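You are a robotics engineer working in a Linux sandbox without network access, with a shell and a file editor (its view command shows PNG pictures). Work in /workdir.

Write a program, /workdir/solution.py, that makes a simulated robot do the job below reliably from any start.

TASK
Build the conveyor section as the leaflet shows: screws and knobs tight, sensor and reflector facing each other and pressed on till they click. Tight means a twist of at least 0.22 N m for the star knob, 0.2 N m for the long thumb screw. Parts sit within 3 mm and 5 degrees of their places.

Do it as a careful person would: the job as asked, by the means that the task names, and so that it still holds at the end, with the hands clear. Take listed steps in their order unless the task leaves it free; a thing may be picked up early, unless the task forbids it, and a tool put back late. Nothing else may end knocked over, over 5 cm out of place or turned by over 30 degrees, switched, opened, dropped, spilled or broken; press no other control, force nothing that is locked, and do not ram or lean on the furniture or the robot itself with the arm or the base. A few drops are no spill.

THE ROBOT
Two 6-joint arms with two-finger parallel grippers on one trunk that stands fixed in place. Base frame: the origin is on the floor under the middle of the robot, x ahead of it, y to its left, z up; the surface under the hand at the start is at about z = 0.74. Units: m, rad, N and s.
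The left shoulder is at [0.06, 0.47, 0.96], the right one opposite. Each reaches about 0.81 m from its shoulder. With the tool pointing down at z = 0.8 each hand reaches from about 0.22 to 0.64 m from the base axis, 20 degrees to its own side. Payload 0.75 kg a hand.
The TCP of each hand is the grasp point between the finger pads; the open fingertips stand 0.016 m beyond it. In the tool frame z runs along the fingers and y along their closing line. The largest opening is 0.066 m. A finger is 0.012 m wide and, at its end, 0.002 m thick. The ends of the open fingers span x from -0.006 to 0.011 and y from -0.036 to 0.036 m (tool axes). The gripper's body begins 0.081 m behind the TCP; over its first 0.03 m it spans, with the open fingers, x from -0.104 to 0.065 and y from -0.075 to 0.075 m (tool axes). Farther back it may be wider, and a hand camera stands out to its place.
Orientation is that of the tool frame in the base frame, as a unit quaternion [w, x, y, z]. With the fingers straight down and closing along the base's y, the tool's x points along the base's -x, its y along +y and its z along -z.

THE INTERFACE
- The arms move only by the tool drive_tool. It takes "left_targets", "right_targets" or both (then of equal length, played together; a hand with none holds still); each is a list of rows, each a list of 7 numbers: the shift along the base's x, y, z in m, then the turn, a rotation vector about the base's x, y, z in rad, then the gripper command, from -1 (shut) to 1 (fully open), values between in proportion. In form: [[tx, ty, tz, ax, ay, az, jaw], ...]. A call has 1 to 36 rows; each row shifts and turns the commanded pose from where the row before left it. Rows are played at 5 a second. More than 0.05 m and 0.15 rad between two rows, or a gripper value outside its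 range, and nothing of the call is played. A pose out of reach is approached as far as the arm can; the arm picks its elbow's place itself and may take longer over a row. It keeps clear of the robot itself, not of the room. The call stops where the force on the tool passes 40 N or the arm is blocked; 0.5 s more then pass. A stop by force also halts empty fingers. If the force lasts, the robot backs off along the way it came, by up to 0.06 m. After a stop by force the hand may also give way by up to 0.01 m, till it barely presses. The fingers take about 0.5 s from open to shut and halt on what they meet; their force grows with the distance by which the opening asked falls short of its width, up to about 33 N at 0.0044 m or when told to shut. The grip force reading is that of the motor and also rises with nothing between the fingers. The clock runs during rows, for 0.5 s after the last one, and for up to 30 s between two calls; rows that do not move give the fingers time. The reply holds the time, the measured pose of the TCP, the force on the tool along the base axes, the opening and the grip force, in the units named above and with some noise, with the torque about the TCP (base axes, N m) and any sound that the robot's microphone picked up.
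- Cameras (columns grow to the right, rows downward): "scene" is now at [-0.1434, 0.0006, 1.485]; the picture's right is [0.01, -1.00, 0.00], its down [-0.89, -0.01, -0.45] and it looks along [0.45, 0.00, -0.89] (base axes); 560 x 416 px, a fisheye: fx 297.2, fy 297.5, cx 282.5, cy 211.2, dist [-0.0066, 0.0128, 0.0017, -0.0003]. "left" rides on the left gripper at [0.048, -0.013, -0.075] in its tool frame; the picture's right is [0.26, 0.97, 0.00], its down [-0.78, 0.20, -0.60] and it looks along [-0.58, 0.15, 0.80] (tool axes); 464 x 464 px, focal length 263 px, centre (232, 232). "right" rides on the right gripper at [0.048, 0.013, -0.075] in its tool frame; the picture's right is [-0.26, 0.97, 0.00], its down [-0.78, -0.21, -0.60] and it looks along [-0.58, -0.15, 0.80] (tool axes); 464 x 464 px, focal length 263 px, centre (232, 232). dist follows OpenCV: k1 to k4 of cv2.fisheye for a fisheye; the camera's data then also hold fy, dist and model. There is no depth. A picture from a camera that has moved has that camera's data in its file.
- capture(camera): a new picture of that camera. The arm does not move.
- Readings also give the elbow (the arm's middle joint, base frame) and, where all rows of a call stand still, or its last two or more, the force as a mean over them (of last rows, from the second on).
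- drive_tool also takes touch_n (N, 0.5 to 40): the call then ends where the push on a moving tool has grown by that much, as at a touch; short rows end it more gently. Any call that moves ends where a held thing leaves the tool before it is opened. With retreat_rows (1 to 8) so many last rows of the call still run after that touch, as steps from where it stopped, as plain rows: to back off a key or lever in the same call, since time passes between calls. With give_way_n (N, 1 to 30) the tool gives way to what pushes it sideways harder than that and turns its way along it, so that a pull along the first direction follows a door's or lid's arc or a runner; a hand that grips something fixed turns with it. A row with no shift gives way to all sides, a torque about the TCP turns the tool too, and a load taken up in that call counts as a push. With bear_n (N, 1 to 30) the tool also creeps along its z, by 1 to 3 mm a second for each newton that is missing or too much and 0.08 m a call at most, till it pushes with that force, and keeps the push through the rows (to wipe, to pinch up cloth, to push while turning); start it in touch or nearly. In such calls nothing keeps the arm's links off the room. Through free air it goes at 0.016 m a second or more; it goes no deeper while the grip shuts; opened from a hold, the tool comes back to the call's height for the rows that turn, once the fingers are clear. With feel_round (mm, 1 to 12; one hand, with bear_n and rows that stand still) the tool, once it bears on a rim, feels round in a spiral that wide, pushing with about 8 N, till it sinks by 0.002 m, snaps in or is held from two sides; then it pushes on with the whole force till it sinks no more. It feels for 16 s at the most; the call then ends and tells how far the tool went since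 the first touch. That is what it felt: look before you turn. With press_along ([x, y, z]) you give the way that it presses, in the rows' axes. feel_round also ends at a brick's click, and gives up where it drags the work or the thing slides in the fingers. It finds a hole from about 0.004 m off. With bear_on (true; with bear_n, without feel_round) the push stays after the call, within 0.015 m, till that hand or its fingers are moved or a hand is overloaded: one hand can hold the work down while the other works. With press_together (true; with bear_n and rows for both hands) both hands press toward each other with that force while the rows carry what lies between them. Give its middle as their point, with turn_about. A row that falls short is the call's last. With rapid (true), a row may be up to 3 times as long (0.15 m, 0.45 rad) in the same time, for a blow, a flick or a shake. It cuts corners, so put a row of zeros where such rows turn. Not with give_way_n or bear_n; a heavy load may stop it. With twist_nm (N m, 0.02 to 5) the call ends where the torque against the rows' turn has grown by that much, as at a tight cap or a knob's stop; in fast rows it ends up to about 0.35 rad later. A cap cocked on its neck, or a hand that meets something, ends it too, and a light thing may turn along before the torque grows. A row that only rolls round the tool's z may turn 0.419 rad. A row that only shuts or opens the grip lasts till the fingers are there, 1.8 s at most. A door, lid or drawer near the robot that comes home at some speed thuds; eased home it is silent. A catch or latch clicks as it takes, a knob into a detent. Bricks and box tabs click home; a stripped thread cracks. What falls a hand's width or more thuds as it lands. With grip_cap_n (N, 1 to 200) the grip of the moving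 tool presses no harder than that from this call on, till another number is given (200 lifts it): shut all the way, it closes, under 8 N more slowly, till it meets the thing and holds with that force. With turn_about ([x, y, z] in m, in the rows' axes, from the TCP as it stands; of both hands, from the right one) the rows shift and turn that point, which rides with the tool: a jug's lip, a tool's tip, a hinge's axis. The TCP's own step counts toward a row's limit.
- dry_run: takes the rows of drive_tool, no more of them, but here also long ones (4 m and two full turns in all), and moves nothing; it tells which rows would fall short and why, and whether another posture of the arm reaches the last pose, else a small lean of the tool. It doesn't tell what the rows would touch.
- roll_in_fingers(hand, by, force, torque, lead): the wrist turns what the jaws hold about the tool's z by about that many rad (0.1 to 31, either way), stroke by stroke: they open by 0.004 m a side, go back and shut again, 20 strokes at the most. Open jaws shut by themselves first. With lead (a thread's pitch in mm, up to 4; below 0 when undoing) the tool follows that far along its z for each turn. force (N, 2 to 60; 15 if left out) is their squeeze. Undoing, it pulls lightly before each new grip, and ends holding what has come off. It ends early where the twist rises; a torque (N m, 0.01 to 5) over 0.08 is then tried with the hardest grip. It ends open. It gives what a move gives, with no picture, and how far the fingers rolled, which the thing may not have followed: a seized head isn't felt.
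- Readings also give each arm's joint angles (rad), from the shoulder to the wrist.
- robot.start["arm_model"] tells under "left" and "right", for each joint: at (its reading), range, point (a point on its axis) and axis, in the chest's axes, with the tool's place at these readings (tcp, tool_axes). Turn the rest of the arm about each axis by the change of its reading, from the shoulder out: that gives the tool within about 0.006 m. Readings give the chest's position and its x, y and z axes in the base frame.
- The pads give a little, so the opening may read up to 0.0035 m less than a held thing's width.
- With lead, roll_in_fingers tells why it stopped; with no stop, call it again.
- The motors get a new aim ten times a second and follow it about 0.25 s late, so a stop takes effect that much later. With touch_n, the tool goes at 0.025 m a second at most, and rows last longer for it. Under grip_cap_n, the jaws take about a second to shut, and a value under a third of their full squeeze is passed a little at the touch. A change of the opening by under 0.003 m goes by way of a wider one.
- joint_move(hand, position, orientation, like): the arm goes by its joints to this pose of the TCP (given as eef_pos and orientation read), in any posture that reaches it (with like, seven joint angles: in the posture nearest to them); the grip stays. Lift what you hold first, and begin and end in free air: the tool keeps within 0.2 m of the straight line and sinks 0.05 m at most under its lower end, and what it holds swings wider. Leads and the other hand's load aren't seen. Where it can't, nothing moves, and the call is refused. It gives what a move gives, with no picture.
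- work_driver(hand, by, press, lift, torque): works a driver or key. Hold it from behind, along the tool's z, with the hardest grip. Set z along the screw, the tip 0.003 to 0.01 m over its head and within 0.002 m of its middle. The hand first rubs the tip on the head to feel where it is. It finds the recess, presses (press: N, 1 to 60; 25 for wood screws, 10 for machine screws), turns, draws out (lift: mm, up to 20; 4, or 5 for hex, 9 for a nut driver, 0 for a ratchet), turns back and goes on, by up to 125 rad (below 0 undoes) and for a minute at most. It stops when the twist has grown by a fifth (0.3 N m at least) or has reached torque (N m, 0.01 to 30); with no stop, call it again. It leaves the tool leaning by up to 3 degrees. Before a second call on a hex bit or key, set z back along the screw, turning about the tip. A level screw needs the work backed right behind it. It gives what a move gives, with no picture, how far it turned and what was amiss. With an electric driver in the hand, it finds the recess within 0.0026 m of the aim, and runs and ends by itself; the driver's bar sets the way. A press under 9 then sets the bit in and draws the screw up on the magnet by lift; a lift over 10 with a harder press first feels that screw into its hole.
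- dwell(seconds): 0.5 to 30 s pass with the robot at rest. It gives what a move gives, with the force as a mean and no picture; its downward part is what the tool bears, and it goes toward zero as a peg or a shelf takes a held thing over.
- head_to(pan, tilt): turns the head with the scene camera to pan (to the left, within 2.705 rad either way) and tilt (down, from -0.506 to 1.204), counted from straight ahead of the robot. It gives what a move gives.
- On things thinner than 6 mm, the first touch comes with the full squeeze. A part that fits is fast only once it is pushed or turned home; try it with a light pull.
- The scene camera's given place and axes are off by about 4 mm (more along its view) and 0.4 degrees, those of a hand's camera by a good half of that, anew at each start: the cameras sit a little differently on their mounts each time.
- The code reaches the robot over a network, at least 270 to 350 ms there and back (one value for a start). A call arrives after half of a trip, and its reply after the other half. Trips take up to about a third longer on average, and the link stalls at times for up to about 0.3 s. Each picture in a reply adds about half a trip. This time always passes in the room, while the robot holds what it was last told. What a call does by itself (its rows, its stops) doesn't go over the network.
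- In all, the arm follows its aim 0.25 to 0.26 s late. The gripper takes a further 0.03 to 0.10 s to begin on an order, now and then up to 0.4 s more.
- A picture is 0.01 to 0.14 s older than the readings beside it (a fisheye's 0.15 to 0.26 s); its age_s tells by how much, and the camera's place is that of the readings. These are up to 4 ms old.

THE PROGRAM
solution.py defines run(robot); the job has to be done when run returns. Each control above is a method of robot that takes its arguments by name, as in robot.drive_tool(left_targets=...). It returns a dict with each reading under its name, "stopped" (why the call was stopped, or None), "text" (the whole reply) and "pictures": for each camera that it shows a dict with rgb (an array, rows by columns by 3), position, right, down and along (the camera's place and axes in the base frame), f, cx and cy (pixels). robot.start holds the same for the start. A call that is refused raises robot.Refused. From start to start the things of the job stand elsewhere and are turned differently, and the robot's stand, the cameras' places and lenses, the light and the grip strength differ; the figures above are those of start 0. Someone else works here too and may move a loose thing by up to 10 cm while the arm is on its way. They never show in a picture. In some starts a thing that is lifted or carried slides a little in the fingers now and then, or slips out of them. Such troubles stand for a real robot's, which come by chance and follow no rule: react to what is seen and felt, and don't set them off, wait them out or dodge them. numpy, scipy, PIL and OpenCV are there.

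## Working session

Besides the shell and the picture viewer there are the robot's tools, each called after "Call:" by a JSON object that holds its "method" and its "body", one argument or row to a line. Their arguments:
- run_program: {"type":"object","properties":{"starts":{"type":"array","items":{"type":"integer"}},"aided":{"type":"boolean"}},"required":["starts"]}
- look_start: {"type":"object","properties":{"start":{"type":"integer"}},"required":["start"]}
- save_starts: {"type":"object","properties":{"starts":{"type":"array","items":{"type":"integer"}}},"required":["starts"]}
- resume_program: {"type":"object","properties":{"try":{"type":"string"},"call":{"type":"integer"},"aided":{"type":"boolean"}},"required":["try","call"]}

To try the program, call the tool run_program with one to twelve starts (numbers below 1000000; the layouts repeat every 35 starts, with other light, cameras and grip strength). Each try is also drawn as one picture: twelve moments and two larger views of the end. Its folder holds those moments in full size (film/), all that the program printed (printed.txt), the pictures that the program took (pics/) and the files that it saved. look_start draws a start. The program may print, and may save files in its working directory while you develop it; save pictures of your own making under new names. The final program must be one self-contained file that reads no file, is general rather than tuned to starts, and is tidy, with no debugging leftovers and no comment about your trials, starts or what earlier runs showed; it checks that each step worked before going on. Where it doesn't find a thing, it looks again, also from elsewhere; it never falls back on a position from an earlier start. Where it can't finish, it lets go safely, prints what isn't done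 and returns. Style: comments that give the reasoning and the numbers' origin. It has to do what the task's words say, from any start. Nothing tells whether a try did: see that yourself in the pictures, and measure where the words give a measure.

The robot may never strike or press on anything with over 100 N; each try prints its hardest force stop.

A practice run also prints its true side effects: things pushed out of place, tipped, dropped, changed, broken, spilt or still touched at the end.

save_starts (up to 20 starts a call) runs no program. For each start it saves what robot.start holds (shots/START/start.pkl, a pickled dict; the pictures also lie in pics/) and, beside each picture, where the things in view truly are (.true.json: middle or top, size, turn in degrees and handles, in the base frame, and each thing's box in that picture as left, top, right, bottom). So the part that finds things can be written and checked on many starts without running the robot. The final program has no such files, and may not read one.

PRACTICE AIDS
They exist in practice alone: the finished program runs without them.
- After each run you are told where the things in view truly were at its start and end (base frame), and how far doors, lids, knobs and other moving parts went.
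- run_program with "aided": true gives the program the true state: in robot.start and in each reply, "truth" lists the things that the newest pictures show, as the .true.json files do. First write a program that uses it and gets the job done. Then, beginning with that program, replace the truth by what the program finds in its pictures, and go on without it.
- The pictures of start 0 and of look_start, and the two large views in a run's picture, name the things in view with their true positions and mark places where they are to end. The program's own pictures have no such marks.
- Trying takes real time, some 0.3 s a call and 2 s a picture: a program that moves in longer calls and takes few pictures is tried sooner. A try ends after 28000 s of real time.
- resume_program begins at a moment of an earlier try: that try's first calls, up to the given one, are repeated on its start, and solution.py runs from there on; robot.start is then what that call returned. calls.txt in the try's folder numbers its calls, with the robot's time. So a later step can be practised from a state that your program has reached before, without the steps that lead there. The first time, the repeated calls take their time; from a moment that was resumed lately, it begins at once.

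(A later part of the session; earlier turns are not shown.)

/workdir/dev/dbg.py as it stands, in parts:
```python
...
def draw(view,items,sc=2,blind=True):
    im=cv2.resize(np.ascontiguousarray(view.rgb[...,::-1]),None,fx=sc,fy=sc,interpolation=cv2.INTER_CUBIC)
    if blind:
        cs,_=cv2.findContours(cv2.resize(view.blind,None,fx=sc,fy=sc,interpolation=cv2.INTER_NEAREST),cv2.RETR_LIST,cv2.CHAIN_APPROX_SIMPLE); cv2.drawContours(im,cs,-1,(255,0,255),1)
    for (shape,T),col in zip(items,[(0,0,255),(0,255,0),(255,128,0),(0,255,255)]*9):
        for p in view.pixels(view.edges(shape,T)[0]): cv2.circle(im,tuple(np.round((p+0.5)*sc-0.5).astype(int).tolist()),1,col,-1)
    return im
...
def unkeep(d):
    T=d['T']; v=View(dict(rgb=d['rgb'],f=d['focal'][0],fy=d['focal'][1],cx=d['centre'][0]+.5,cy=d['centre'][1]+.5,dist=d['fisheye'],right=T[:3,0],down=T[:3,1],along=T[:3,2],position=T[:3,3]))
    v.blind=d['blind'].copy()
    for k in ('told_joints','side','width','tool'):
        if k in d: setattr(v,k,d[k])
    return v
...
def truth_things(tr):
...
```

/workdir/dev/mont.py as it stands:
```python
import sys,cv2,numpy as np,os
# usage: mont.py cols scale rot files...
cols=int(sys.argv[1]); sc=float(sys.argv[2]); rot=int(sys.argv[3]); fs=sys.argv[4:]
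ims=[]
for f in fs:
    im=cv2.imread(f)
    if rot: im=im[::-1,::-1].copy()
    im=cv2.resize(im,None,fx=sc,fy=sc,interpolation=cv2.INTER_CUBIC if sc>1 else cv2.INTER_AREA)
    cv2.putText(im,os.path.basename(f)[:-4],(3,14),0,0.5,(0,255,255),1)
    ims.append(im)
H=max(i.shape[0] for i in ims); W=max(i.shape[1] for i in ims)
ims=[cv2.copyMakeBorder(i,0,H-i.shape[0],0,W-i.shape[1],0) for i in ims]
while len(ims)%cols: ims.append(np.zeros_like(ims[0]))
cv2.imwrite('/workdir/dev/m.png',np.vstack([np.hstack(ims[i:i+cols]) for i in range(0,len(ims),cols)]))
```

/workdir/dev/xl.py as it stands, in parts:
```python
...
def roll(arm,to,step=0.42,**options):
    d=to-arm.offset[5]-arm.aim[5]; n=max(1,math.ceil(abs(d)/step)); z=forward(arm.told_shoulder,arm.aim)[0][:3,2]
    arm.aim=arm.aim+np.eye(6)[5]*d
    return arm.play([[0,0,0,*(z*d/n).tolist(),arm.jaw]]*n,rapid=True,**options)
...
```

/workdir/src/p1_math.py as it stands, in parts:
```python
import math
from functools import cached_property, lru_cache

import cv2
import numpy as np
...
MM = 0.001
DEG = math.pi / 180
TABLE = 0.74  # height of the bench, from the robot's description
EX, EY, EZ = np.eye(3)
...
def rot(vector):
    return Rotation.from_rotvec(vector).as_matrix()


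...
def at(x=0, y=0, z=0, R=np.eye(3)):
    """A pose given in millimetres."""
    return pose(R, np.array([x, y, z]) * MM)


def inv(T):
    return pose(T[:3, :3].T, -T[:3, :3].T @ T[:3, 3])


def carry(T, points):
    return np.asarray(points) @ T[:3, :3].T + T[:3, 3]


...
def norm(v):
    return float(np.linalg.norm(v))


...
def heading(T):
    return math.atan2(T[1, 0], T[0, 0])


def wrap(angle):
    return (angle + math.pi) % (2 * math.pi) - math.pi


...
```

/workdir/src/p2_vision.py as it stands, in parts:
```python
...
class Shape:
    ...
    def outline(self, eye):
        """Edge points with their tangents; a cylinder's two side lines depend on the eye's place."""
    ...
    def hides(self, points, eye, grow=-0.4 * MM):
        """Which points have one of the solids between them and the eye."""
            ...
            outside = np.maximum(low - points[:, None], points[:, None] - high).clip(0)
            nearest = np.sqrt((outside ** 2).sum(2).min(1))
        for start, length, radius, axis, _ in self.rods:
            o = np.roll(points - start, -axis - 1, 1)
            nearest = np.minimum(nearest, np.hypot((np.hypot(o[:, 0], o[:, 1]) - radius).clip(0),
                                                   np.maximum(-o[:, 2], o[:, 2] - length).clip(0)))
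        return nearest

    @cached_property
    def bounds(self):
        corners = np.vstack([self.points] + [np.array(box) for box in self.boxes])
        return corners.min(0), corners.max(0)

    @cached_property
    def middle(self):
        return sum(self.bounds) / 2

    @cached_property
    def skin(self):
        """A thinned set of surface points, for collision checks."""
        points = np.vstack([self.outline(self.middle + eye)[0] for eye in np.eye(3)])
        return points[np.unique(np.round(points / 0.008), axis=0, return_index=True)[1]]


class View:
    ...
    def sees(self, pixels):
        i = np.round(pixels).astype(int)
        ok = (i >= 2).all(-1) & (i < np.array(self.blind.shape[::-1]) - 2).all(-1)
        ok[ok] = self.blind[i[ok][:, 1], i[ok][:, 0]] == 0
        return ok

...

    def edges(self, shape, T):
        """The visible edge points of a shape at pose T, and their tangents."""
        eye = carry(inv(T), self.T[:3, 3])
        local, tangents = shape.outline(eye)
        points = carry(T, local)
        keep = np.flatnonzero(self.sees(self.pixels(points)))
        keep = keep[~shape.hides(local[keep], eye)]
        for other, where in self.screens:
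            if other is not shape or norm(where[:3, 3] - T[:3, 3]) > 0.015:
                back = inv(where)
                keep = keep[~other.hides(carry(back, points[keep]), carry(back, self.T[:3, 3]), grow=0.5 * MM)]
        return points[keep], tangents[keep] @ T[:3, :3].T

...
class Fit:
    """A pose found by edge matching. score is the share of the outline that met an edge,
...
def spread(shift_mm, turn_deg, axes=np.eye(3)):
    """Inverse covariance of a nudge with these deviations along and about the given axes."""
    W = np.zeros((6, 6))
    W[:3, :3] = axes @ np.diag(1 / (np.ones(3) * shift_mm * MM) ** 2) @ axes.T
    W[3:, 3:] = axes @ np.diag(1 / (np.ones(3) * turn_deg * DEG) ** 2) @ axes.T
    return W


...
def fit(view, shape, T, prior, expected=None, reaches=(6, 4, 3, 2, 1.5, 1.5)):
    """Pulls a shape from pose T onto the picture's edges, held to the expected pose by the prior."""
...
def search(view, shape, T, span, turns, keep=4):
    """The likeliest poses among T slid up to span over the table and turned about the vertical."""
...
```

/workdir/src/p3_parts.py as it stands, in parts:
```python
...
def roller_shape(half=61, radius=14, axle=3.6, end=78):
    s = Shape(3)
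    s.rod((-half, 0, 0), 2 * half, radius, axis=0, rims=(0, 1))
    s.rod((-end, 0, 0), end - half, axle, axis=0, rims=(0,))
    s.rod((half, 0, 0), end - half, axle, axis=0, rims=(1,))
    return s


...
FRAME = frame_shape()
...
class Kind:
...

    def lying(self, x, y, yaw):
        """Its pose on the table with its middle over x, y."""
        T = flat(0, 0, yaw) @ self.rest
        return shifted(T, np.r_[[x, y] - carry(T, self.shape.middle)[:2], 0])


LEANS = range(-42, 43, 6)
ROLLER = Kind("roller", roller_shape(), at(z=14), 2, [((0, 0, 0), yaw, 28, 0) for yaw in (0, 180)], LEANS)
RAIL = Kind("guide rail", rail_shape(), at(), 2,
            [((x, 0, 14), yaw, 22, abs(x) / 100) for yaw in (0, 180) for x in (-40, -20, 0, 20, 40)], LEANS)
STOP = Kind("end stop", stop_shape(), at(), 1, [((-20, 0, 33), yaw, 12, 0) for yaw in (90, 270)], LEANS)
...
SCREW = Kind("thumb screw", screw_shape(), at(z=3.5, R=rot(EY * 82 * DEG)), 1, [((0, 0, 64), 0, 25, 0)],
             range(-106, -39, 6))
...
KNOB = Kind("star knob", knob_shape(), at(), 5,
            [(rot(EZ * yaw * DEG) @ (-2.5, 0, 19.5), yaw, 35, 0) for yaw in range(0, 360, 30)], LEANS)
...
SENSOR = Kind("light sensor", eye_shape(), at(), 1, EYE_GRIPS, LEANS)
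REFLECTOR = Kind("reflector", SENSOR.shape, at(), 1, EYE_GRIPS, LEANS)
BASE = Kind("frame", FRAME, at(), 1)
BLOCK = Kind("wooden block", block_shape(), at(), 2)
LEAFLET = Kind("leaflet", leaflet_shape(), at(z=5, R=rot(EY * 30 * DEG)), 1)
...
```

Call:
{"method": "run_program", "body": {
  "starts": [36,37,42,43,44,55,57,59,62,66],
  "aided": true
}}

```text
start 36: the program ran to its end; ended at 80 s after 40 calls; force stops 0; side effects: none; picture: runs/023_start36/film.png
truly, at the start (base frame, m): conveyor frame middle [0.5, -0.008, 0.785], turned -90.0 degrees; short steel roller middle [0.417, 0.394, 0.762], turned -104.0 degrees; short steel roller middle [0.465, 0.382, 0.762], turned -104.0 degrees; short steel roller middle [0.514, 0.37, 0.762], turned -104.0 degrees; short steel roller middle [0.563, 0.359, 0.762], turned -104.0 degrees; short steel roller middle [0.441, 0.246, 0.754], turned 2.0 degrees; short steel roller middle [0.66, 0.335, 0.762], turned -104.0 degrees; guide rail middle [0.303, 0.044, 0.751], turned -87.0 degrees; guide rail middle [0.376, 0.048, 0.751], turned 91.0 degrees; end stop middle [0.336, -0.284, 0.762], turned 77.0 degrees; star knob middle [0.443, -0.24, 0.752], turned 116.0 degrees; star knob middle [0.499, -0.485, 0.752], turned -4.0 degrees; long thumb screw middle [0.597, -0.336, 0.75], turned 26.0 degrees; long thumb screw middle [0.511, -0.251, 0.749], turned 167.0 degrees; light sensor middle [0.595, -0.461, 0.76], turned 125.0 degrees; reflector middle [0.324, -0.41, 0.76], turned -9.0 degrees
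truly, at the end (base frame, m): conveyor frame middle [0.5, -0.008, 0.785], turned -90.0 degrees; short steel roller middle [0.417, 0.394, 0.762], turned -104.0 degrees; short steel roller middle [0.465, 0.382, 0.762], turned -104.0 degrees; short steel roller middle [0.514, 0.37, 0.762], turned -104.0 degrees; short steel roller middle [0.563, 0.359, 0.762], turned -104.0 degrees; short steel roller middle [0.441, 0.246, 0.754], turned 2.0 degrees; short steel roller middle [0.66, 0.335, 0.762], turned -104.0 degrees; guide rail middle [0.303, 0.044, 0.751], turned -87.0 degrees; guide rail middle [0.376, 0.048, 0.751], turned 91.0 degrees; end stop middle [0.336, -0.284, 0.762], turned 77.0 degrees; star knob middle [0.443, -0.24, 0.752], turned 116.0 degrees; star knob middle [0.499, -0.485, 0.752], turned -4.0 degrees; long thumb screw middle [0.597, -0.336, 0.75], turned 26.0 degrees; long thumb screw middle [0.511, -0.251, 0.749], turned 167.0 degrees; light sensor middle [0.595, -0.461, 0.76], turned 125.0 degrees; reflector middle [0.324, -0.41, 0.76], turned -9.0 degrees

start 37: the program ran to its end; ended at 83 s after 40 calls; force stops 0; side effects: none; picture: runs/023_start37/film.png
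truly, at the start (base frame, m): conveyor frame middle [0.519, 0.178, 0.785], turned -91.0 degrees; short steel roller middle [0.318, 0.487, 0.762], turned -94.0 degrees; short steel roller middle [0.368, 0.483, 0.762], turned -94.0 degrees; short steel roller middle [0.418, 0.48, 0.762], turned -94.0 degrees; short steel roller middle [0.468, 0.476, 0.762], turned -94.0 degrees; short steel roller middle [0.518, 0.472, 0.762], turned -94.0 degrees; short steel roller middle [0.568, 0.469, 0.762], turned -94.0 degrees; guide rail middle [0.325, 0.172, 0.751], turned -93.0 degrees; guide rail middle [0.38, 0.198, 0.751], turned 93.0 degrees; end stop middle [0.412, -0.355, 0.762], turned 89.0 degrees; star knob middle [0.373, -0.068, 0.752], turned -172.0 degrees; star knob middle [0.523, -0.339, 0.752], turned -164.0 degrees; long thumb screw middle [0.637, -0.214, 0.749], turned 149.0 degrees; long thumb screw middle [0.567, -0.107, 0.749], turned 52.0 degrees; light sensor middle [0.313, -0.07, 0.76], turned 115.0 degrees; reflector middle [0.287, -0.22, 0.76], turned 93.0 degrees
truly, at the end (base frame, m): conveyor frame middle [0.519, 0.178, 0.785], turned -91.0 degrees; short steel roller middle [0.318, 0.487, 0.762], turned -94.0 degrees; short steel roller middle [0.368, 0.483, 0.762], turned -94.0 degrees; short steel roller middle [0.418, 0.48, 0.762], turned -94.0 degrees; short steel roller middle [0.468, 0.476, 0.762], turned -94.0 degrees; short steel roller middle [0.518, 0.472, 0.762], turned -94.0 degrees; short steel roller middle [0.568, 0.469, 0.762], turned -94.0 degrees; guide rail middle [0.325, 0.172, 0.751], turned -93.0 degrees; guide rail middle [0.38, 0.198, 0.751], turned 93.0 degrees; end stop middle [0.412, -0.355, 0.762], turned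 89.0 degrees; star knob middle [0.373, -0.068, 0.752], turned -172.0 degrees; star knob middle [0.523, -0.339, 0.752], turned -164.0 degrees; long thumb screw middle [0.637, -0.214, 0.749], turned 149.0 degrees; long thumb screw middle [0.567, -0.107, 0.749], turned 52.0 degrees; light sensor middle [0.313, -0.07, 0.76], turned 115.0 degrees; reflector middle [0.287, -0.22, 0.76], turned 93.0 degrees

start 42: the program ran to its end; ended at 82 s after 40 calls; force stops 0; side effects: none; picture: runs/023_start42/film.png
truly, at the start (base frame, m): conveyor frame middle [0.569, 0.083, 0.785], turned 89.0 degrees; short steel roller middle [0.44, 0.404, 0.762], turned -101.0 degrees; short steel roller middle [0.489, 0.394, 0.762], turned -101.0 degrees; short steel roller middle [0.538, 0.385, 0.762], turned -101.0 degrees; short steel roller middle [0.587, 0.375, 0.762], turned -101.0 degrees; short steel roller middle [0.636, 0.366, 0.762], turned -101.0 degrees; short steel roller middle [0.685, 0.357, 0.762], turned -101.0 degrees; guide rail middle [0.338, 0.05, 0.751], turned -93.0 degrees; guide rail middle [0.423, 0.071, 0.751], turned -88.0 degrees; end stop middle [0.378, -0.387, 0.762], turned 175.0 degrees; star knob middle [0.574, -0.212, 0.752], turned 160.0 degrees; star knob middle [0.388, -0.142, 0.752], turned -31.0 degrees; long thumb screw middle [0.372, -0.276, 0.749], turned -175.0 degrees; long thumb screw middle [0.474, -0.202, 0.749], turned -176.0 degrees; light sensor middle [0.555, -0.391, 0.76], turned 10.0 degrees; reflector middle [0.626, -0.321, 0.76], turned 3.0 degrees
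truly, at the end (base frame, m): conveyor frame middle [0.569, 0.083, 0.785], turned 89.0 degrees; short steel roller middle [0.44, 0.404, 0.762], turned -101.0 degrees; short steel roller middle [0.489, 0.394, 0.762], turned -101.0 degrees; short steel roller middle [0.538, 0.385, 0.762], turned -101.0 degrees; short steel roller middle [0.587, 0.375, 0.762], turned -101.0 degrees; short steel roller middle [0.636, 0.366, 0.762], turned -101.0 degrees; short steel roller middle [0.685, 0.357, 0.762], turned -101.0 degrees; guide rail middle [0.338, 0.05, 0.751], turned -93.0 degrees; guide rail middle [0.423, 0.071, 0.751], turned -88.0 degrees; end stop middle [0.378, -0.387, 0.762], turned 175.0 degrees; star knob middle [0.574, -0.212, 0.752], turned 160.0 degrees; star knob middle [0.388, -0.142, 0.752], turned -31.0 degrees; long thumb screw middle [0.372, -0.276, 0.749], turned -175.0 degrees; long thumb screw middle [0.474, -0.202, 0.749], turned -176.0 degrees; light sensor middle [0.555, -0.391, 0.76], turned 10.0 degrees; reflector middle [0.626, -0.321, 0.76], turned 3.0 degrees

start 43: the program ran to its end; ended at 82 s after 40 calls; force stops 0; side effects: none; picture: runs/023_start43/film.png
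truly, at the start (base frame, m): conveyor frame middle [0.537, 0.126, 0.785], turned -90.0 degrees; short steel roller middle [0.363, 0.479, 0.762], turned -102.0 degrees; short steel roller middle [0.412, 0.469, 0.762], turned -102.0 degrees; short steel roller middle [0.461, 0.459, 0.762], turned -102.0 degrees; short steel roller middle [0.51, 0.449, 0.762], turned -102.0 degrees; short steel roller middle [0.559, 0.439, 0.762], turned -102.0 degrees; short steel roller middle [0.75, 0.4, 0.754], turned 76.0 degrees; guide rail middle [0.34, 0.171, 0.751], turned -95.0 degrees; guide rail middle [0.414, 0.14, 0.751], turned -91.0 degrees; end stop middle [0.704, -0.244, 0.762], turned 5.0 degrees; star knob middle [0.384, -0.308, 0.752], turned 137.0 degrees; star knob middle [0.374, -0.206, 0.752], turned 3.0 degrees; long thumb screw middle [0.38, -0.089, 0.749], turned -62.0 degrees; long thumb screw middle [0.443, -0.198, 0.749], turned -36.0 degrees; light sensor middle [0.533, -0.104, 0.76], turned 57.0 degrees; reflector middle [0.384, -0.036, 0.76], turned -21.0 degrees
truly, at the end (base frame, m): conveyor frame middle [0.537, 0.126, 0.785], turned -90.0 degrees; short steel roller middle [0.363, 0.479, 0.762], turned -102.0 degrees; short steel roller middle [0.412, 0.469, 0.762], turned -102.0 degrees; short steel roller middle [0.461, 0.459, 0.762], turned -102.0 degrees; short steel roller middle [0.51, 0.449, 0.762], turned -102.0 degrees; short steel roller middle [0.559, 0.439, 0.762], turned -102.0 degrees; short steel roller middle [0.75, 0.4, 0.754], turned 76.0 degrees; guide rail middle [0.34, 0.171, 0.751], turned -95.0 degrees; guide rail middle [0.414, 0.14, 0.751], turned -91.0 degrees; end stop middle [0.704, -0.244, 0.762], turned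 5.0 degrees; star knob middle [0.384, -0.308, 0.752], turned 137.0 degrees; star knob middle [0.374, -0.206, 0.752], turned 3.0 degrees; long thumb screw middle [0.38, -0.089, 0.749], turned -62.0 degrees; long thumb screw middle [0.443, -0.198, 0.749], turned -36.0 degrees; light sensor middle [0.533, -0.104, 0.76], turned 57.0 degrees; reflector middle [0.384, -0.036, 0.76], turned -21.0 degrees

start 44: the program ran to its end; ended at 79 s after 40 calls; force stops 0; side effects: none; picture: runs/023_start44/film.png
truly, at the start (base frame, m): conveyor frame middle [0.524, 0.086, 0.785], turned -87.0 degrees; short steel roller middle [0.295, 0.381, 0.762], turned -87.0 degrees; short steel roller middle [0.345, 0.383, 0.762], turned -87.0 degrees; short steel roller middle [0.395, 0.386, 0.762], turned -87.0 degrees; short steel roller middle [0.445, 0.388, 0.762], turned -87.0 degrees; short steel roller middle [0.495, 0.391, 0.762], turned -87.0 degrees; short steel roller middle [0.545, 0.393, 0.762], turned -87.0 degrees; guide rail middle [0.291, 0.102, 0.751], turned -92.0 degrees; guide rail middle [0.382, 0.132, 0.751], turned -84.0 degrees; end stop middle [0.474, -0.173, 0.762], turned 154.0 degrees; star knob middle [0.37, -0.115, 0.752], turned -139.0 degrees; star knob middle [0.587, -0.146, 0.752], turned 62.0 degrees; long thumb screw middle [0.688, -0.26, 0.749], turned 171.0 degrees; long thumb screw middle [0.338, -0.249, 0.749], turned 25.0 degrees; light sensor middle [0.449, -0.387, 0.76], turned 127.0 degrees; reflector middle [0.612, -0.379, 0.76], turned -16.0 degrees
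truly, at the end (base frame, m): conveyor frame middle [0.524, 0.086, 0.785], turned -87.0 degrees; short steel roller middle [0.295, 0.381, 0.762], turned -87.0 degrees; short steel roller middle [0.345, 0.383, 0.762], turned -87.0 degrees; short steel roller middle [0.395, 0.386, 0.762], turned -87.0 degrees; short steel roller middle [0.445, 0.388, 0.762], turned -87.0 degrees; short steel roller middle [0.495, 0.391, 0.762], turned -87.0 degrees; short steel roller middle [0.545, 0.393, 0.762], turned -87.0 degrees; guide rail middle [0.291, 0.102, 0.751], turned -92.0 degrees; guide rail middle [0.382, 0.132, 0.751], turned -84.0 degrees; end stop middle [0.474, -0.173, 0.762], turned 154.0 degrees; star knob middle [0.37, -0.115, 0.752], turned -139.0 degrees; star knob middle [0.587, -0.146, 0.752], turned 62.0 degrees; long thumb screw middle [0.688, -0.26, 0.749], turned 171.0 degrees; long thumb screw middle [0.338, -0.249, 0.749], turned 25.0 degrees; light sensor middle [0.449, -0.387, 0.76], turned 127.0 degrees; reflector middle [0.612, -0.379, 0.76], turned -16.0 degrees

start 55: the program ran to its end; ended at 83 s after 40 calls; force stops 0; side effects: none; picture: runs/023_start55/film.png
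truly, at the start (base frame, m): conveyor frame middle [0.584, -0.033, 0.785], turned -88.0 degrees; short steel roller middle [0.413, 0.262, 0.762], turned -69.0 degrees; short steel roller middle [0.46, 0.28, 0.762], turned -69.0 degrees; short steel roller middle [0.506, 0.299, 0.762], turned -69.0 degrees; short steel roller middle [0.553, 0.317, 0.762], turned -69.0 degrees; short steel roller middle [0.599, 0.335, 0.762], turned -69.0 degrees; short steel roller middle [0.646, 0.353, 0.762], turned -69.0 degrees; guide rail middle [0.374, 0.016, 0.751], turned -90.0 degrees; guide rail middle [0.453, -0.018, 0.751], turned -92.0 degrees; end stop middle [0.481, -0.27, 0.762], turned 111.0 degrees; star knob middle [0.359, -0.314, 0.752], turned 45.0 degrees; star knob middle [0.623, -0.269, 0.752], turned -79.0 degrees; long thumb screw middle [0.624, -0.457, 0.75], turned -64.0 degrees; long thumb screw middle [0.336, -0.473, 0.749], turned -170.0 degrees; light sensor middle [0.487, -0.486, 0.76], turned -35.0 degrees; reflector middle [0.433, -0.497, 0.76], turned 172.0 degrees
truly, at the end (base frame, m): conveyor frame middle [0.584, -0.033, 0.785], turned -88.0 degrees; short steel roller middle [0.413, 0.262, 0.762], turned -69.0 degrees; short steel roller middle [0.46, 0.28, 0.762], turned -69.0 degrees; short steel roller middle [0.506, 0.299, 0.762], turned -69.0 degrees; short steel roller middle [0.553, 0.317, 0.762], turned -69.0 degrees; short steel roller middle [0.599, 0.335, 0.762], turned -69.0 degrees; short steel roller middle [0.646, 0.353, 0.762], turned -69.0 degrees; guide rail middle [0.374, 0.016, 0.751], turned -90.0 degrees; guide rail middle [0.453, -0.018, 0.751], turned -92.0 degrees; end stop middle [0.481, -0.27, 0.762],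 turned 111.0 degrees; star knob middle [0.359, -0.314, 0.752], turned 45.0 degrees; star knob middle [0.623, -0.269, 0.752], turned -79.0 degrees; long thumb screw middle [0.624, -0.457, 0.75], turned -64.0 degrees; long thumb screw middle [0.336, -0.473, 0.749], turned -170.0 degrees; light sensor middle [0.487, -0.486, 0.76], turned -35.0 degrees; reflector middle [0.433, -0.497, 0.76], turned 172.0 degrees

start 57: the program ran to its end; ended at 79 s after 40 calls; force stops 0; side effects: none; picture: runs/023_start57/film.png
truly, at the start (base frame, m): conveyor frame middle [0.451, -0.03, 0.785], turned -85.0 degrees; short steel roller middle [0.33, 0.337, 0.762], turned -108.0 degrees; short steel roller middle [0.378, 0.322, 0.762], turned -108.0 degrees; short steel roller middle [0.425, 0.307, 0.762], turned -108.0 degrees; short steel roller middle [0.473, 0.292, 0.762], turned -108.0 degrees; short steel roller middle [0.521, 0.277, 0.762], turned -108.0 degrees; short steel roller middle [0.568, 0.262, 0.762], turned -108.0 degrees; guide rail middle [0.269, 0.021, 0.751], turned -91.0 degrees; guide rail middle [0.315, -0.012, 0.751], turned -90.0 degrees; end stop middle [0.625, -0.371, 0.762], turned -122.0 degrees; star knob middle [0.278, -0.444, 0.752], turned 83.0 degrees; star knob middle [0.276, -0.293, 0.752], turned 18.0 degrees; long thumb screw middle [0.404, -0.259, 0.75], turned -67.0 degrees; long thumb screw middle [0.347, -0.594, 0.75], turned -149.0 degrees; light sensor middle [0.27, -0.182, 0.76], turned -150.0 degrees; reflector middle [0.591, -0.183, 0.76], turned 62.0 degrees
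truly, at the end (base frame, m): conveyor frame middle [0.451, -0.03, 0.785], turned -85.0 degrees; short steel roller middle [0.33, 0.337, 0.762], turned -108.0 degrees; short steel roller middle [0.378, 0.322, 0.762], turned -108.0 degrees; short steel roller middle [0.425, 0.307, 0.762], turned -108.0 degrees; short steel roller middle [0.473, 0.292, 0.762], turned -108.0 degrees; short steel roller middle [0.521, 0.277, 0.762], turned -108.0 degrees; short steel roller middle [0.568, 0.262, 0.762], turned -108.0 degrees; guide rail middle [0.269, 0.021, 0.751], turned -91.0 degrees; guide rail middle [0.315, -0.012, 0.751], turned -90.0 degrees; end stop middle [0.625, -0.371, 0.762], turned -122.0 degrees; star knob middle [0.278, -0.444, 0.752], turned 83.0 degrees; star knob middle [0.276, -0.293, 0.752], turned 18.0 degrees; long thumb screw middle [0.404, -0.259, 0.75], turned -67.0 degrees; long thumb screw middle [0.347, -0.594, 0.75], turned -149.0 degrees; light sensor middle [0.27, -0.182, 0.76], turned -150.0 degrees; reflector middle [0.591, -0.183, 0.76], turned 62.0 degrees

start 59: the program ran to its end; ended at 84 s after 40 calls; force stops 0; side effects: none; picture: runs/023_start59/film.png
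truly, at the start (base frame, m): conveyor frame middle [0.511, 0.13, 0.785], turned -90.0 degrees; short steel roller middle [0.333, 0.451, 0.762], turned -88.0 degrees; short steel roller middle [0.383, 0.452, 0.762], turned -88.0 degrees; short steel roller middle [0.433, 0.454, 0.762], turned -88.0 degrees; short steel roller middle [0.483, 0.456, 0.762], turned -88.0 degrees; short steel roller middle [0.533, 0.457, 0.762], turned -88.0 degrees; short steel roller middle [0.747, 0.402, 0.754], turned -103.0 degrees; guide rail middle [0.317, 0.132, 0.751], turned -89.0 degrees; guide rail middle [0.378, 0.161, 0.751], turned -84.0 degrees; end stop middle [0.33, -0.092, 0.762], turned -167.0 degrees; star knob middle [0.592, -0.246, 0.752], turned 82.0 degrees; star knob middle [0.284, -0.299, 0.752], turned -66.0 degrees; long thumb screw middle [0.64, -0.182, 0.75], turned 136.0 degrees; long thumb screw middle [0.437, -0.154, 0.749], turned 135.0 degrees; light sensor middle [0.355, -0.271, 0.76], turned -59.0 degrees; reflector middle [0.348, -0.383, 0.76], turned 20.0 degrees
truly, at the end (base frame, m): conveyor frame middle [0.511, 0.13, 0.785], turned -90.0 degrees; short steel roller middle [0.333, 0.451, 0.762], turned -88.0 degrees; short steel roller middle [0.383, 0.452, 0.762], turned -88.0 degrees; short steel roller middle [0.433, 0.454, 0.762], turned -88.0 degrees; short steel roller middle [0.483, 0.456, 0.762], turned -88.0 degrees; short steel roller middle [0.533, 0.457, 0.762], turned -88.0 degrees; short steel roller middle [0.747, 0.402, 0.754], turned -103.0 degrees; guide rail middle [0.317, 0.132, 0.751], turned -89.0 degrees; guide rail middle [0.378, 0.161, 0.751], turned -84.0 degrees; end stop middle [0.33, -0.092, 0.762], turned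 -167.0 degrees; star knob middle [0.592, -0.246, 0.752], turned 82.0 degrees; star knob middle [0.284, -0.299, 0.752], turned -66.0 degrees; long thumb screw middle [0.64, -0.182, 0.75], turned 136.0 degrees; long thumb screw middle [0.437, -0.154, 0.749], turned 135.0 degrees; light sensor middle [0.355, -0.271, 0.76], turned -59.0 degrees; reflector middle [0.348, -0.383, 0.76], turned 20.0 degrees

start 62: the program ran to its end; ended at 81 s after 40 calls; force stops 0; side effects: none; picture: runs/023_start62/film.png
truly, at the start (base frame, m): conveyor frame middle [0.529, 0.079, 0.785], turned -88.0 degrees; short steel roller middle [0.343, 0.454, 0.762], turned -91.0 degrees; short steel roller middle [0.393, 0.453, 0.762], turned -91.0 degrees; short steel roller middle [0.443, 0.453, 0.762], turned -91.0 degrees; short steel roller middle [0.493, 0.452, 0.762], turned -91.0 degrees; short steel roller middle [0.543, 0.452, 0.762], turned -91.0 degrees; short steel roller middle [0.593, 0.451, 0.762], turned -91.0 degrees; guide rail middle [0.316, 0.108, 0.751], turned -93.0 degrees; guide rail middle [0.424, 0.299, 0.751], turned 3.0 degrees; end stop middle [0.372, -0.153, 0.762], turned -96.0 degrees; star knob middle [0.397, 0.033, 0.752], turned 119.0 degrees; star knob middle [0.551, -0.215, 0.752], turned -87.0 degrees; long thumb screw middle [0.516, -0.378, 0.75], turned 147.0 degrees; long thumb screw middle [0.47, -0.206, 0.749], turned 118.0 degrees; light sensor middle [0.283, -0.143, 0.76], turned -120.0 degrees; reflector middle [0.593, -0.307, 0.76], turned -159.0 degrees
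truly, at the end (base frame, m): conveyor frame middle [0.529, 0.079, 0.785], turned -88.0 degrees; short steel roller middle [0.343, 0.454, 0.762], turned -91.0 degrees; short steel roller middle [0.393, 0.453, 0.762], turned -91.0 degrees; short steel roller middle [0.443, 0.453, 0.762], turned -91.0 degrees; short steel roller middle [0.493, 0.452, 0.762], turned -91.0 degrees; short steel roller middle [0.543, 0.452, 0.762], turned -91.0 degrees; short steel roller middle [0.593, 0.451, 0.762], turned -91.0 degrees; guide rail middle [0.316, 0.108, 0.751], turned -93.0 degrees; guide rail middle [0.424, 0.299, 0.751], turned 3.0 degrees; end stop middle [0.372, -0.153, 0.762], turned -96.0 degrees; star knob middle [0.397, 0.033, 0.752], turned 119.0 degrees; star knob middle [0.551, -0.215, 0.752], turned -87.0 degrees; long thumb screw middle [0.516, -0.378, 0.75], turned 147.0 degrees; long thumb screw middle [0.47, -0.206, 0.749], turned 118.0 degrees; light sensor middle [0.283, -0.143, 0.76], turned -120.0 degrees; reflector middle [0.593, -0.307, 0.76], turned -159.0 degrees

start 66: the program ran to its end; ended at 83 s after 40 calls; force stops 0; side effects: none; picture: runs/023_start66/film.png
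truly, at the start (base frame, m): conveyor frame middle [0.512, 0.147, 0.785], turned -90.0 degrees; short steel roller middle [0.315, 0.491, 0.762], turned -91.0 degrees; short steel roller middle [0.365, 0.49, 0.762], turned -91.0 degrees; short steel roller middle [0.415, 0.489, 0.762], turned -91.0 degrees; short steel roller middle [0.465, 0.487, 0.762], turned -91.0 degrees; short steel roller middle [0.515, 0.486, 0.762], turned -91.0 degrees; short steel roller middle [0.565, 0.485, 0.762], turned -91.0 degrees; guide rail middle [0.305, 0.178, 0.751], turned -98.0 degrees; guide rail middle [0.457, 0.361, 0.751], turned 178.0 degrees; end stop middle [0.597, -0.226, 0.762], turned -168.0 degrees; star knob middle [0.326, -0.254, 0.752], turned -47.0 degrees; star knob middle [0.375, 0.204, 0.752], turned 112.0 degrees; long thumb screw middle [0.457, -0.296, 0.749], turned 67.0 degrees; long thumb screw middle [0.489, -0.075, 0.749], turned 93.0 degrees; light sensor middle [0.648, -0.103, 0.76], turned -63.0 degrees; reflector middle [0.387, 0.002, 0.76], turned 176.0 degrees
truly, at the end (base frame, m): conveyor frame middle [0.512, 0.147, 0.785], turned -90.0 degrees; short steel roller middle [0.315, 0.491, 0.762], turned -91.0 degrees; short steel roller middle [0.365, 0.49, 0.762], turned -91.0 degrees; short steel roller middle [0.415, 0.489, 0.762], turned -91.0 degrees; short steel roller middle [0.465, 0.487, 0.762], turned -91.0 degrees; short steel roller middle [0.515, 0.486, 0.762], turned -91.0 degrees; short steel roller middle [0.565, 0.485, 0.762], turned -91.0 degrees; guide rail middle [0.305, 0.178, 0.751], turned -98.0 degrees; guide rail middle [0.457, 0.361, 0.751], turned 178.0 degrees; end stop middle [0.597, -0.226, 0.762], turned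 -168.0 degrees; star knob middle [0.326, -0.254, 0.752], turned -47.0 degrees; star knob middle [0.375, 0.204, 0.752], turned 112.0 degrees; long thumb screw middle [0.457, -0.296, 0.749], turned 67.0 degrees; long thumb screw middle [0.489, -0.075, 0.749], turned 93.0 degrees; light sensor middle [0.648, -0.103, 0.76], turned -63.0 degrees; reflector middle [0.387, 0.002, 0.76], turned 176.0 degrees
```

```bash
cd /workdir; for d in runs/023_*; do echo $d $(grep -c score $d/log.txt) $(grep -o "score 0...." $d/log.txt | cut -c7- | tr -d '\n') $(tail -1 $d/log.txt); done; cat > dev/s7.py <<'E'
import sys
def data(S): return pickle.load(open('runs/023_start%s/data.pkl'%S,'rb'))
STARTS=[36, 37, 42, 43, 44, 55, 57, 59, 62, 66]
if __name__=='__main__':
    ims=[data(S)['hand'][k]['rgb'][::-1,::-1,::-1] for S,ks in ((37,(0,2,4,6)),(44,(0,2,4,7)),(57,(0,3,4,7))) for k in ks]
    cv2.imwrite('dev/m.png',cv2.resize(np.vstack([np.hstack(ims[i:i+4]) for i in range(0,len(ims),4)]),None,fx=0.85,fy=0.85,interpolation=cv2.INTER_AREA))
E
cat src/p*.py dev/dbg.py dev/s7.py > /tmp/t.py; python3 /tmp/t.py
```

```text
runs/023_start36 8 0.65 0.70 0.66 0.71 0.71 0.73 0.75 0.74 frame [ 0. -0.5 0. 0. 0. 0.1]
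runs/023_start37 8 0.73 0.73 0.71 0.68 0.76 0.75 0.77 0.80 frame [-2.6 0.2 0. 0. 0. -0.4]
runs/023_start42 8 0.64 0.67 0.67 0.69 0.50 0.53 0.48 0.52 frame [2.7 0. 0. 0. 0. 0.2]
runs/023_start43 8 0.71 0.75 0.72 0.70 0.68 0.67 0.71 0.70 frame [-2.3 -1.2 0. 0. 0. -0. ]
runs/023_start44 8 0.78 0.76 0.78 0.75 0.73 0.74 0.77 0.78 frame [-1.1 0.8 0. 0. 0. -0.2]
runs/023_start55 8 0.67 0.69 0.70 0.70 0.73 0.75 0.77 0.76 frame [-1.5 0.7 0. 0. 0. 0.4]
runs/023_start57 8 0.75 0.75 0.78 0.77 0.70 0.57 0.69 0.74 frame [ 2.9 -1.1 0. 0. 0. -0. ]
runs/023_start59 8 0.73 0.72 0.72 0.69 0.71 0.70 0.72 0.73 frame [-2.3 0.8 0. 0. 0. -0. ]
runs/023_start62 8 0.55 0.53 0.57 0.58 0.61 0.64 0.62 0.63 frame [-0.6 0.2 0. 0. 0. -0.3]
runs/023_start66 8 0.66 0.71 0.67 0.70 0.71 0.72 0.76 0.79 frame [-1.8 -0.9 0. 0. 0. -0.3]
```

View /workdir/dev/m.png

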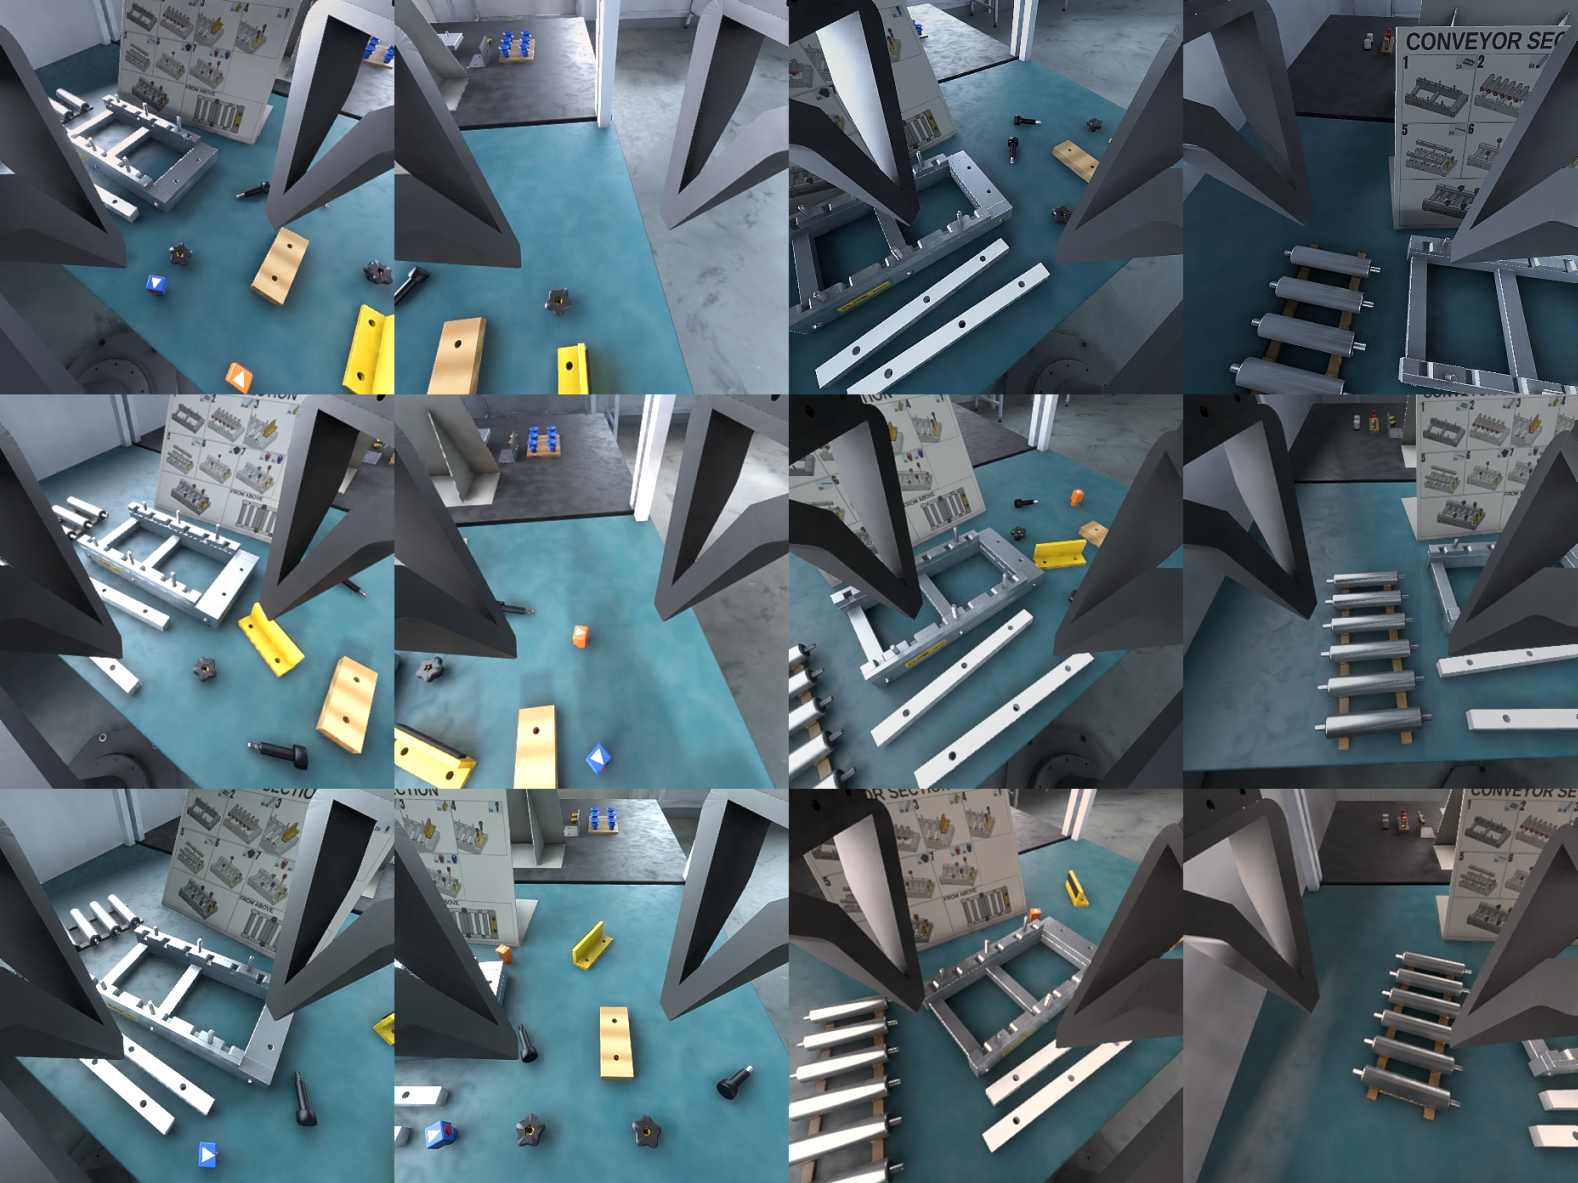

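```bash
cd /workdir; python3 - <<'E'
s=open('src/p2_vision.py').read()
s=s.replace('''        for other, where in self.screens:
            if other is not shape or norm(where[:3, 3] - T[:3, 3]) > 0.015:
                back = inv(where)
''','''        sight, size = self.cone(shape, T)
        for other, where in self.screens:
            other_sight, other_size = self.cone(other, where)
            if norm(sight - other_sight) < size + other_size and (other is not shape or norm(where[:3, 3] - T[:3, 3]) > 0.015):
                back = inv(where)
''')
s=s.replace('''    def edges(self, shape, T):''','''    def cone(self, shape, T):
        """The direction in which a shape is seen, and roughly its angular radius."""
        ray = carry(T, shape.middle) - self.T[:3, 3]
        distance = norm(ray)
        return ray / distance, 0.6 * shape.size / distance

    def edges(self, shape, T):''')
s=s.replace('''    @cached_property
    def skin(self):''','''    @cached_property
    def size(self):
        return norm(self.bounds[1] - self.bounds[0])

    @cached_property
    def skin(self):''')
open('src/p2_vision.py','w').write(s)
E
cat > src/p3z_overview.py <<'E'

# ---------------------------------------------------------------- finding things in a wide view

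CELL = 0.003
GRID = np.stack(np.meshgrid(np.arange(0.18, 0.95, CELL), np.arange(-0.81, 0.81, CELL), indexing="ij"), -1)


def blur(a, sigma):
    return cv2.GaussianBlur(a.astype(np.float32), (0, 0), sigma)


def grown(mask, cells):
    return cv2.dilate(mask.astype(np.uint8), cv2.getStructuringElement(cv2.MORPH_ELLIPSE, (2 * cells + 1,) * 2)) > 0


def ramp(value, low, high):
    return ((value - low) / (high - low)).clip(0, 1)


def level(points, height):
    """Points of the plan, at a height over the table."""
    return np.concatenate([points, np.full((*points.shape[:-1], 1), TABLE + height)], -1)


@lru_cache(maxsize=None)
def footprint(kind, yaw):
    """The cells under a lying part, in a window round its middle."""
    half = round(kind.shape.size / 2 / CELL) + 8
    if yaw:
        turn = cv2.getRotationMatrix2D((half, half), yaw / DEG, 1)
        return cv2.warpAffine(footprint(kind, 0).astype(np.float32), turn, (2 * half + 1,) * 2) > 0.5
    window = np.stack(np.meshgrid(*[np.arange(-half, half + 1) * CELL] * 2, indexing="ij"), -1)
    back = inv(kind.lying(0, 0, 0))
    return kind.shape.hides(carry(back, level(window, 0).reshape(-1, 3)), carry(back, 99 * EZ), 0).reshape(2 * half + 1, -1)


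def overlap(image, mask):
    """The mean of an image under a mask, for every place of the mask."""
    return cv2.filter2D(image.astype(np.float32), -1, mask / mask.sum(), borderType=cv2.BORDER_CONSTANT)


class Overview:
    """What stands out from the bench in a picture. The bench's colour changes smoothly with light and
    sheen, so it is followed outward from its bluest-green patches for as long as no edge is met."""

    def __init__(self, view):
        self.view = view
        r, g, b = np.moveaxis(np.log(view.rgb.astype(np.float32) + 10), -1, 0)
        colour = blur(np.stack([(r + g + b) / 3, r - g, g - b], -1), 0.6)
        soft = blur(colour, 0.9)
        slope = np.hypot(cv2.Sobel(soft, -1, 1, 0), cv2.Sobel(soft, -1, 0, 1)).max(2) / 8
        central = grown(self.marks(level(GRID[(np.abs(GRID - (0.55, 0)) < (0.22, 0.6)).all(2)], 0)), 2) & (view.blind == 0)
        teal = central & (colour[..., 1] < np.percentile(colour[central][:, 1], 15) + 0.15) & (slope < 0.03)
        teal &= np.abs(colour[..., 2] - np.median(colour[teal][:, 2])) < 0.12
        bare = teal = ~grown(~teal, 1)
        for _ in range(12):
            small = cv2.resize(np.dstack([colour * bare[..., None], bare]), None, fx=0.5, fy=0.5,
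                               interpolation=cv2.INTER_AREA)
            small = blur(small, 1.8) + 0.02 * blur(small, 6) + 1e-4 * small.mean((0, 1))
            bright, red, yellow = np.moveaxis(colour - cv2.resize(small[..., :3] / small[..., 3:], r.shape[::-1]), -1, 0)
            # Grey parts differ from the bench by 0.25 to 0.4 in log red over green; shadows darken it by up to 0.5.
            odd = np.max([red / 0.22, bright / 0.4, -bright / 0.75, np.abs(yellow) / 0.25], 0).clip(0, 1)
            smooth = (odd < 0.4) & (slope < 0.04) & (view.blind == 0)
            patches = cv2.connectedComponents(smooth.astype(np.uint8), connectivity=4)[1]
            bare = np.isin(patches, patches[teal]) & smooth
        self.bare = self.plan(bare | (odd < 0.4) & grown(bare, 2) & (bright > -0.2), 0) > 0.5
        self.odd = odd
        plain = odd * ramp(np.abs(yellow), 0.4, 0.25)
        self.signs = {BASE: plain, ROLLER: plain, LEAFLET: odd * ramp(bright, -0.6, -0.1),
                      RAIL: plain * ramp(bright, 0, 0.5),
                      STOP: ramp(yellow, 0.3, 0.7) * ramp(red, 0.9, 0.7),
                      BLOCK: ramp(yellow, 0.1, 0.25) * ramp(red, 0.3, 0.45),
                      SENSOR: ramp(yellow, -0.1, -0.35), REFLECTOR: ramp(red, 0.55, 0.85),
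                      KNOB: plain * ramp(bright, 0.6, 0.1), SCREW: np.maximum(plain, ramp(bright, -0.3, -0.7))}
        self.open = view.blind == 0  # pixels that are not yet accounted for

    def marks(self, points):
        pixels = self.view.pixels(points)
        mask = np.zeros(self.view.blind.shape, bool)
        mask[tuple(np.round(pixels[self.view.sees(pixels)]).astype(int).T[::-1])] = True
        return mask

    def plan(self, image, height):
        """An image of the picture's size, laid out on GRID at a height over the table."""
        pixels = self.view.pixels(level(GRID, height)).astype(np.float32)
        return cv2.remap(image.astype(np.float32), pixels, None, cv2.INTER_LINEAR)

    def silhouette(self, shape, T):
        mask = np.zeros(self.view.blind.shape, np.uint8)
        for corners in shape.solids:
            pixels = self.view.pixels(carry(T, corners)).clip(-2000, 2500)
            cv2.fillConvexPoly(mask, cv2.convexHull(np.round(pixels).astype(np.int32)), 1)
        return mask > 0

    def account_for(self, shape, T):
        self.open = self.open & ~grown(self.silhouette(shape, T), 2)
        self.view.screens = self.view.screens + [(shape, T)]

    def guesses(self, kind, keep, allowed):
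        """The likeliest poses of a lying part: its colour fills its footprint, and the bench shows round it."""
        height = carry(kind.lying(0, 0, 0), kind.shape.middle)[2] - TABLE
        inside, around = (self.plan(a * self.open, height) for a in (self.signs[kind], self.odd))
        best, yaws = np.zeros(inside.shape), np.zeros(inside.shape)
        for yaw in np.arange(0, math.pi, max(0.015 / kind.shape.size, 4 * DEG)) if kind.shape.size > 0.07 else [0]:
            body = footprint(kind, yaw)
            score = overlap(inside, body) * (1 - 0.7 * overlap(around, grown(body, 6) & ~grown(body, 2)))
            yaws[score > best] = yaw
            best = np.maximum(best, score)
        best *= allowed
        while keep and best.max() > 0.12:
            k = np.unravel_index(np.argmax(best), best.shape)
            yield kind.lying(*GRID[k], yaws[k])
            best[np.linalg.norm((GRID - GRID[k]) @ rot(EZ * yaws[k])[:2, :2] / (0.02 + kind.shape.size / 6, 0.025), axis=2) < 1] = 0
            keep -= 1

    def find(self, kind, keep, allowed=True, span=0.009):
        """Edge fits of a lying part round the likeliest places, the best first."""
        fits = []
        for guess in self.guesses(kind, keep, allowed):
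            step = min(0.008 / kind.shape.size, 12 * DEG)
            if kind.shape.size < 0.07:
                turns = np.arange(0, 2 * math.pi / kind.turns, step)
            else:
                turns = [k * step + half for k in range(-3, 4) for half in (0, math.pi)[:3 - kind.turns]]
            fits.append(max((fit(self.view, kind.shape, T, kind.freedom(span), reaches=(4, 2.5, 1.5, 1.5))
                             for T in search(self.view, kind.shape, guess, span, turns, 4)),
                            key=lambda f: f.score, default=Fit(guess)))
        return sorted(fits, key=lambda f: -f.score)

    def tint(self, kind, T):
        """How much of a part's silhouette has its colour and is not yet accounted for."""
        mask = self.silhouette(kind.shape, T) & (self.view.blind == 0)
        return float((self.signs[kind] * self.open)[mask].mean()) if mask.any() else 0.0
E
python3 - <<'E'
s=open('/workdir/src/p2_vision.py').read()
s=s.replace('''    @cached_property
    def size(self):''','''    @cached_property
    def solids(self):
        """The corners of each solid."""
        corners = [np.array([(x, y, z) for x, y, z in product(*np.transpose(box))]) for box in self.boxes]
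        circle = [(math.cos(a), math.sin(a)) for a in np.arange(12) * math.pi / 6]
        for start, length, radius, axis, _ in self.rods:
            corners.append(start + np.roll([(radius * c, radius * s, h) for c, s in circle for h in (0, length)], axis + 1, 1))
        return corners

    @cached_property
    def size(self):''')
open('/workdir/src/p2_vision.py','w').write(s)
s=open('/workdir/src/p1_math.py').read()
s=s.replace("from functools import cached_property, lru_cache\n","from functools import cached_property, lru_cache\nfrom itertools import product\n")
open('/workdir/src/p1_math.py','w').write(s)
s=open('/workdir/src/p3_parts.py').read()
s=s.replace('''    def lying(self, x, y, yaw):''','''    def freedom(self, span):
        """The prior for fitting it as it lies. A screw may rest on its tip or its shoulder, a roller in its cradle."""
        rise, tilt = {SCREW: (1.5, 2), ROLLER: (1.5, 0.3)}.get(self, (0.7, 0.3))
        return spread((span / MM, span / MM, rise), (tilt, tilt, 20))

    def lying(self, x, y, yaw):''')
s=s.replace("roller_shape(), at(z=14)","roller_shape(), at(z=20)")
open('/workdir/src/p3_parts.py','w').write(s)
E
cat > dev/s8.py <<'E'
exec(open('dev/s7.py').read().split("if __name__")[0])
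COUNT={RAIL:2,BLOCK:1,STOP:1,ROLLER:6,REFLECTOR:1,SENSOR:1,KNOB:2,SCREW:2}
rows=[]
for S in map(int,sys.argv[1:]):
    d=data(S); tt=truth_things(d['truth']); t0=time.time()
    for n,h in enumerate(d['hand']):
        v=unkeep(h); o=Overview(v); o.account_for(FRAME,d['frame']); near=np.linalg.norm(level(GRID,0)-v.T[:3,3],axis=2)<0.55; got=[]
        for k,c in COUNT.items():
            for f in o.find(k,c+1,near):
                if not f.count: continue
                cen=carry(f.T,k.shape.middle); ds=[(norm((x.centre-cen)[:2]),abs(wrap(2*(heading(x.T)-heading(f.T)))/2)) for x in tt if x.kind is k]; e,a=min(ds) if ds else (0,0)
                tint=o.tint(k,f.T); share=f.count/len(k.shape.outline(EZ)[0])
                rows.append((S,n,k.name,f.score,tint,share,e,norm(cen-v.T[:3,3]),cen))
                if f.score>0.45 and tint>0.25: o.account_for(k.shape,f.T); got.append((k.shape,f.T))
        v.screens=[]; cv2.imwrite('/tmp/d%d_%d.png'%(S,n),draw(v,got,1,False))
    print(S,'%.0fs'%(time.time()-t0),flush=True)
pickle.dump(rows,open('/tmp/rows%s.pkl'%sys.argv[1],'wb'))
E
cat src/p*.py dev/dbg.py dev/s8.py > /tmp/t.py; export OMP_NUM_THREADS=1; (timeout 280 python3 /tmp/t.py 37 &  timeout 280 python3 /tmp/t.py 57; wait); python3 dev/mont.py 4 0.85 1 /tmp/d37_[0246].png /tmp/d57_[0347].png
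```

```text
37 28s
57 29s
```

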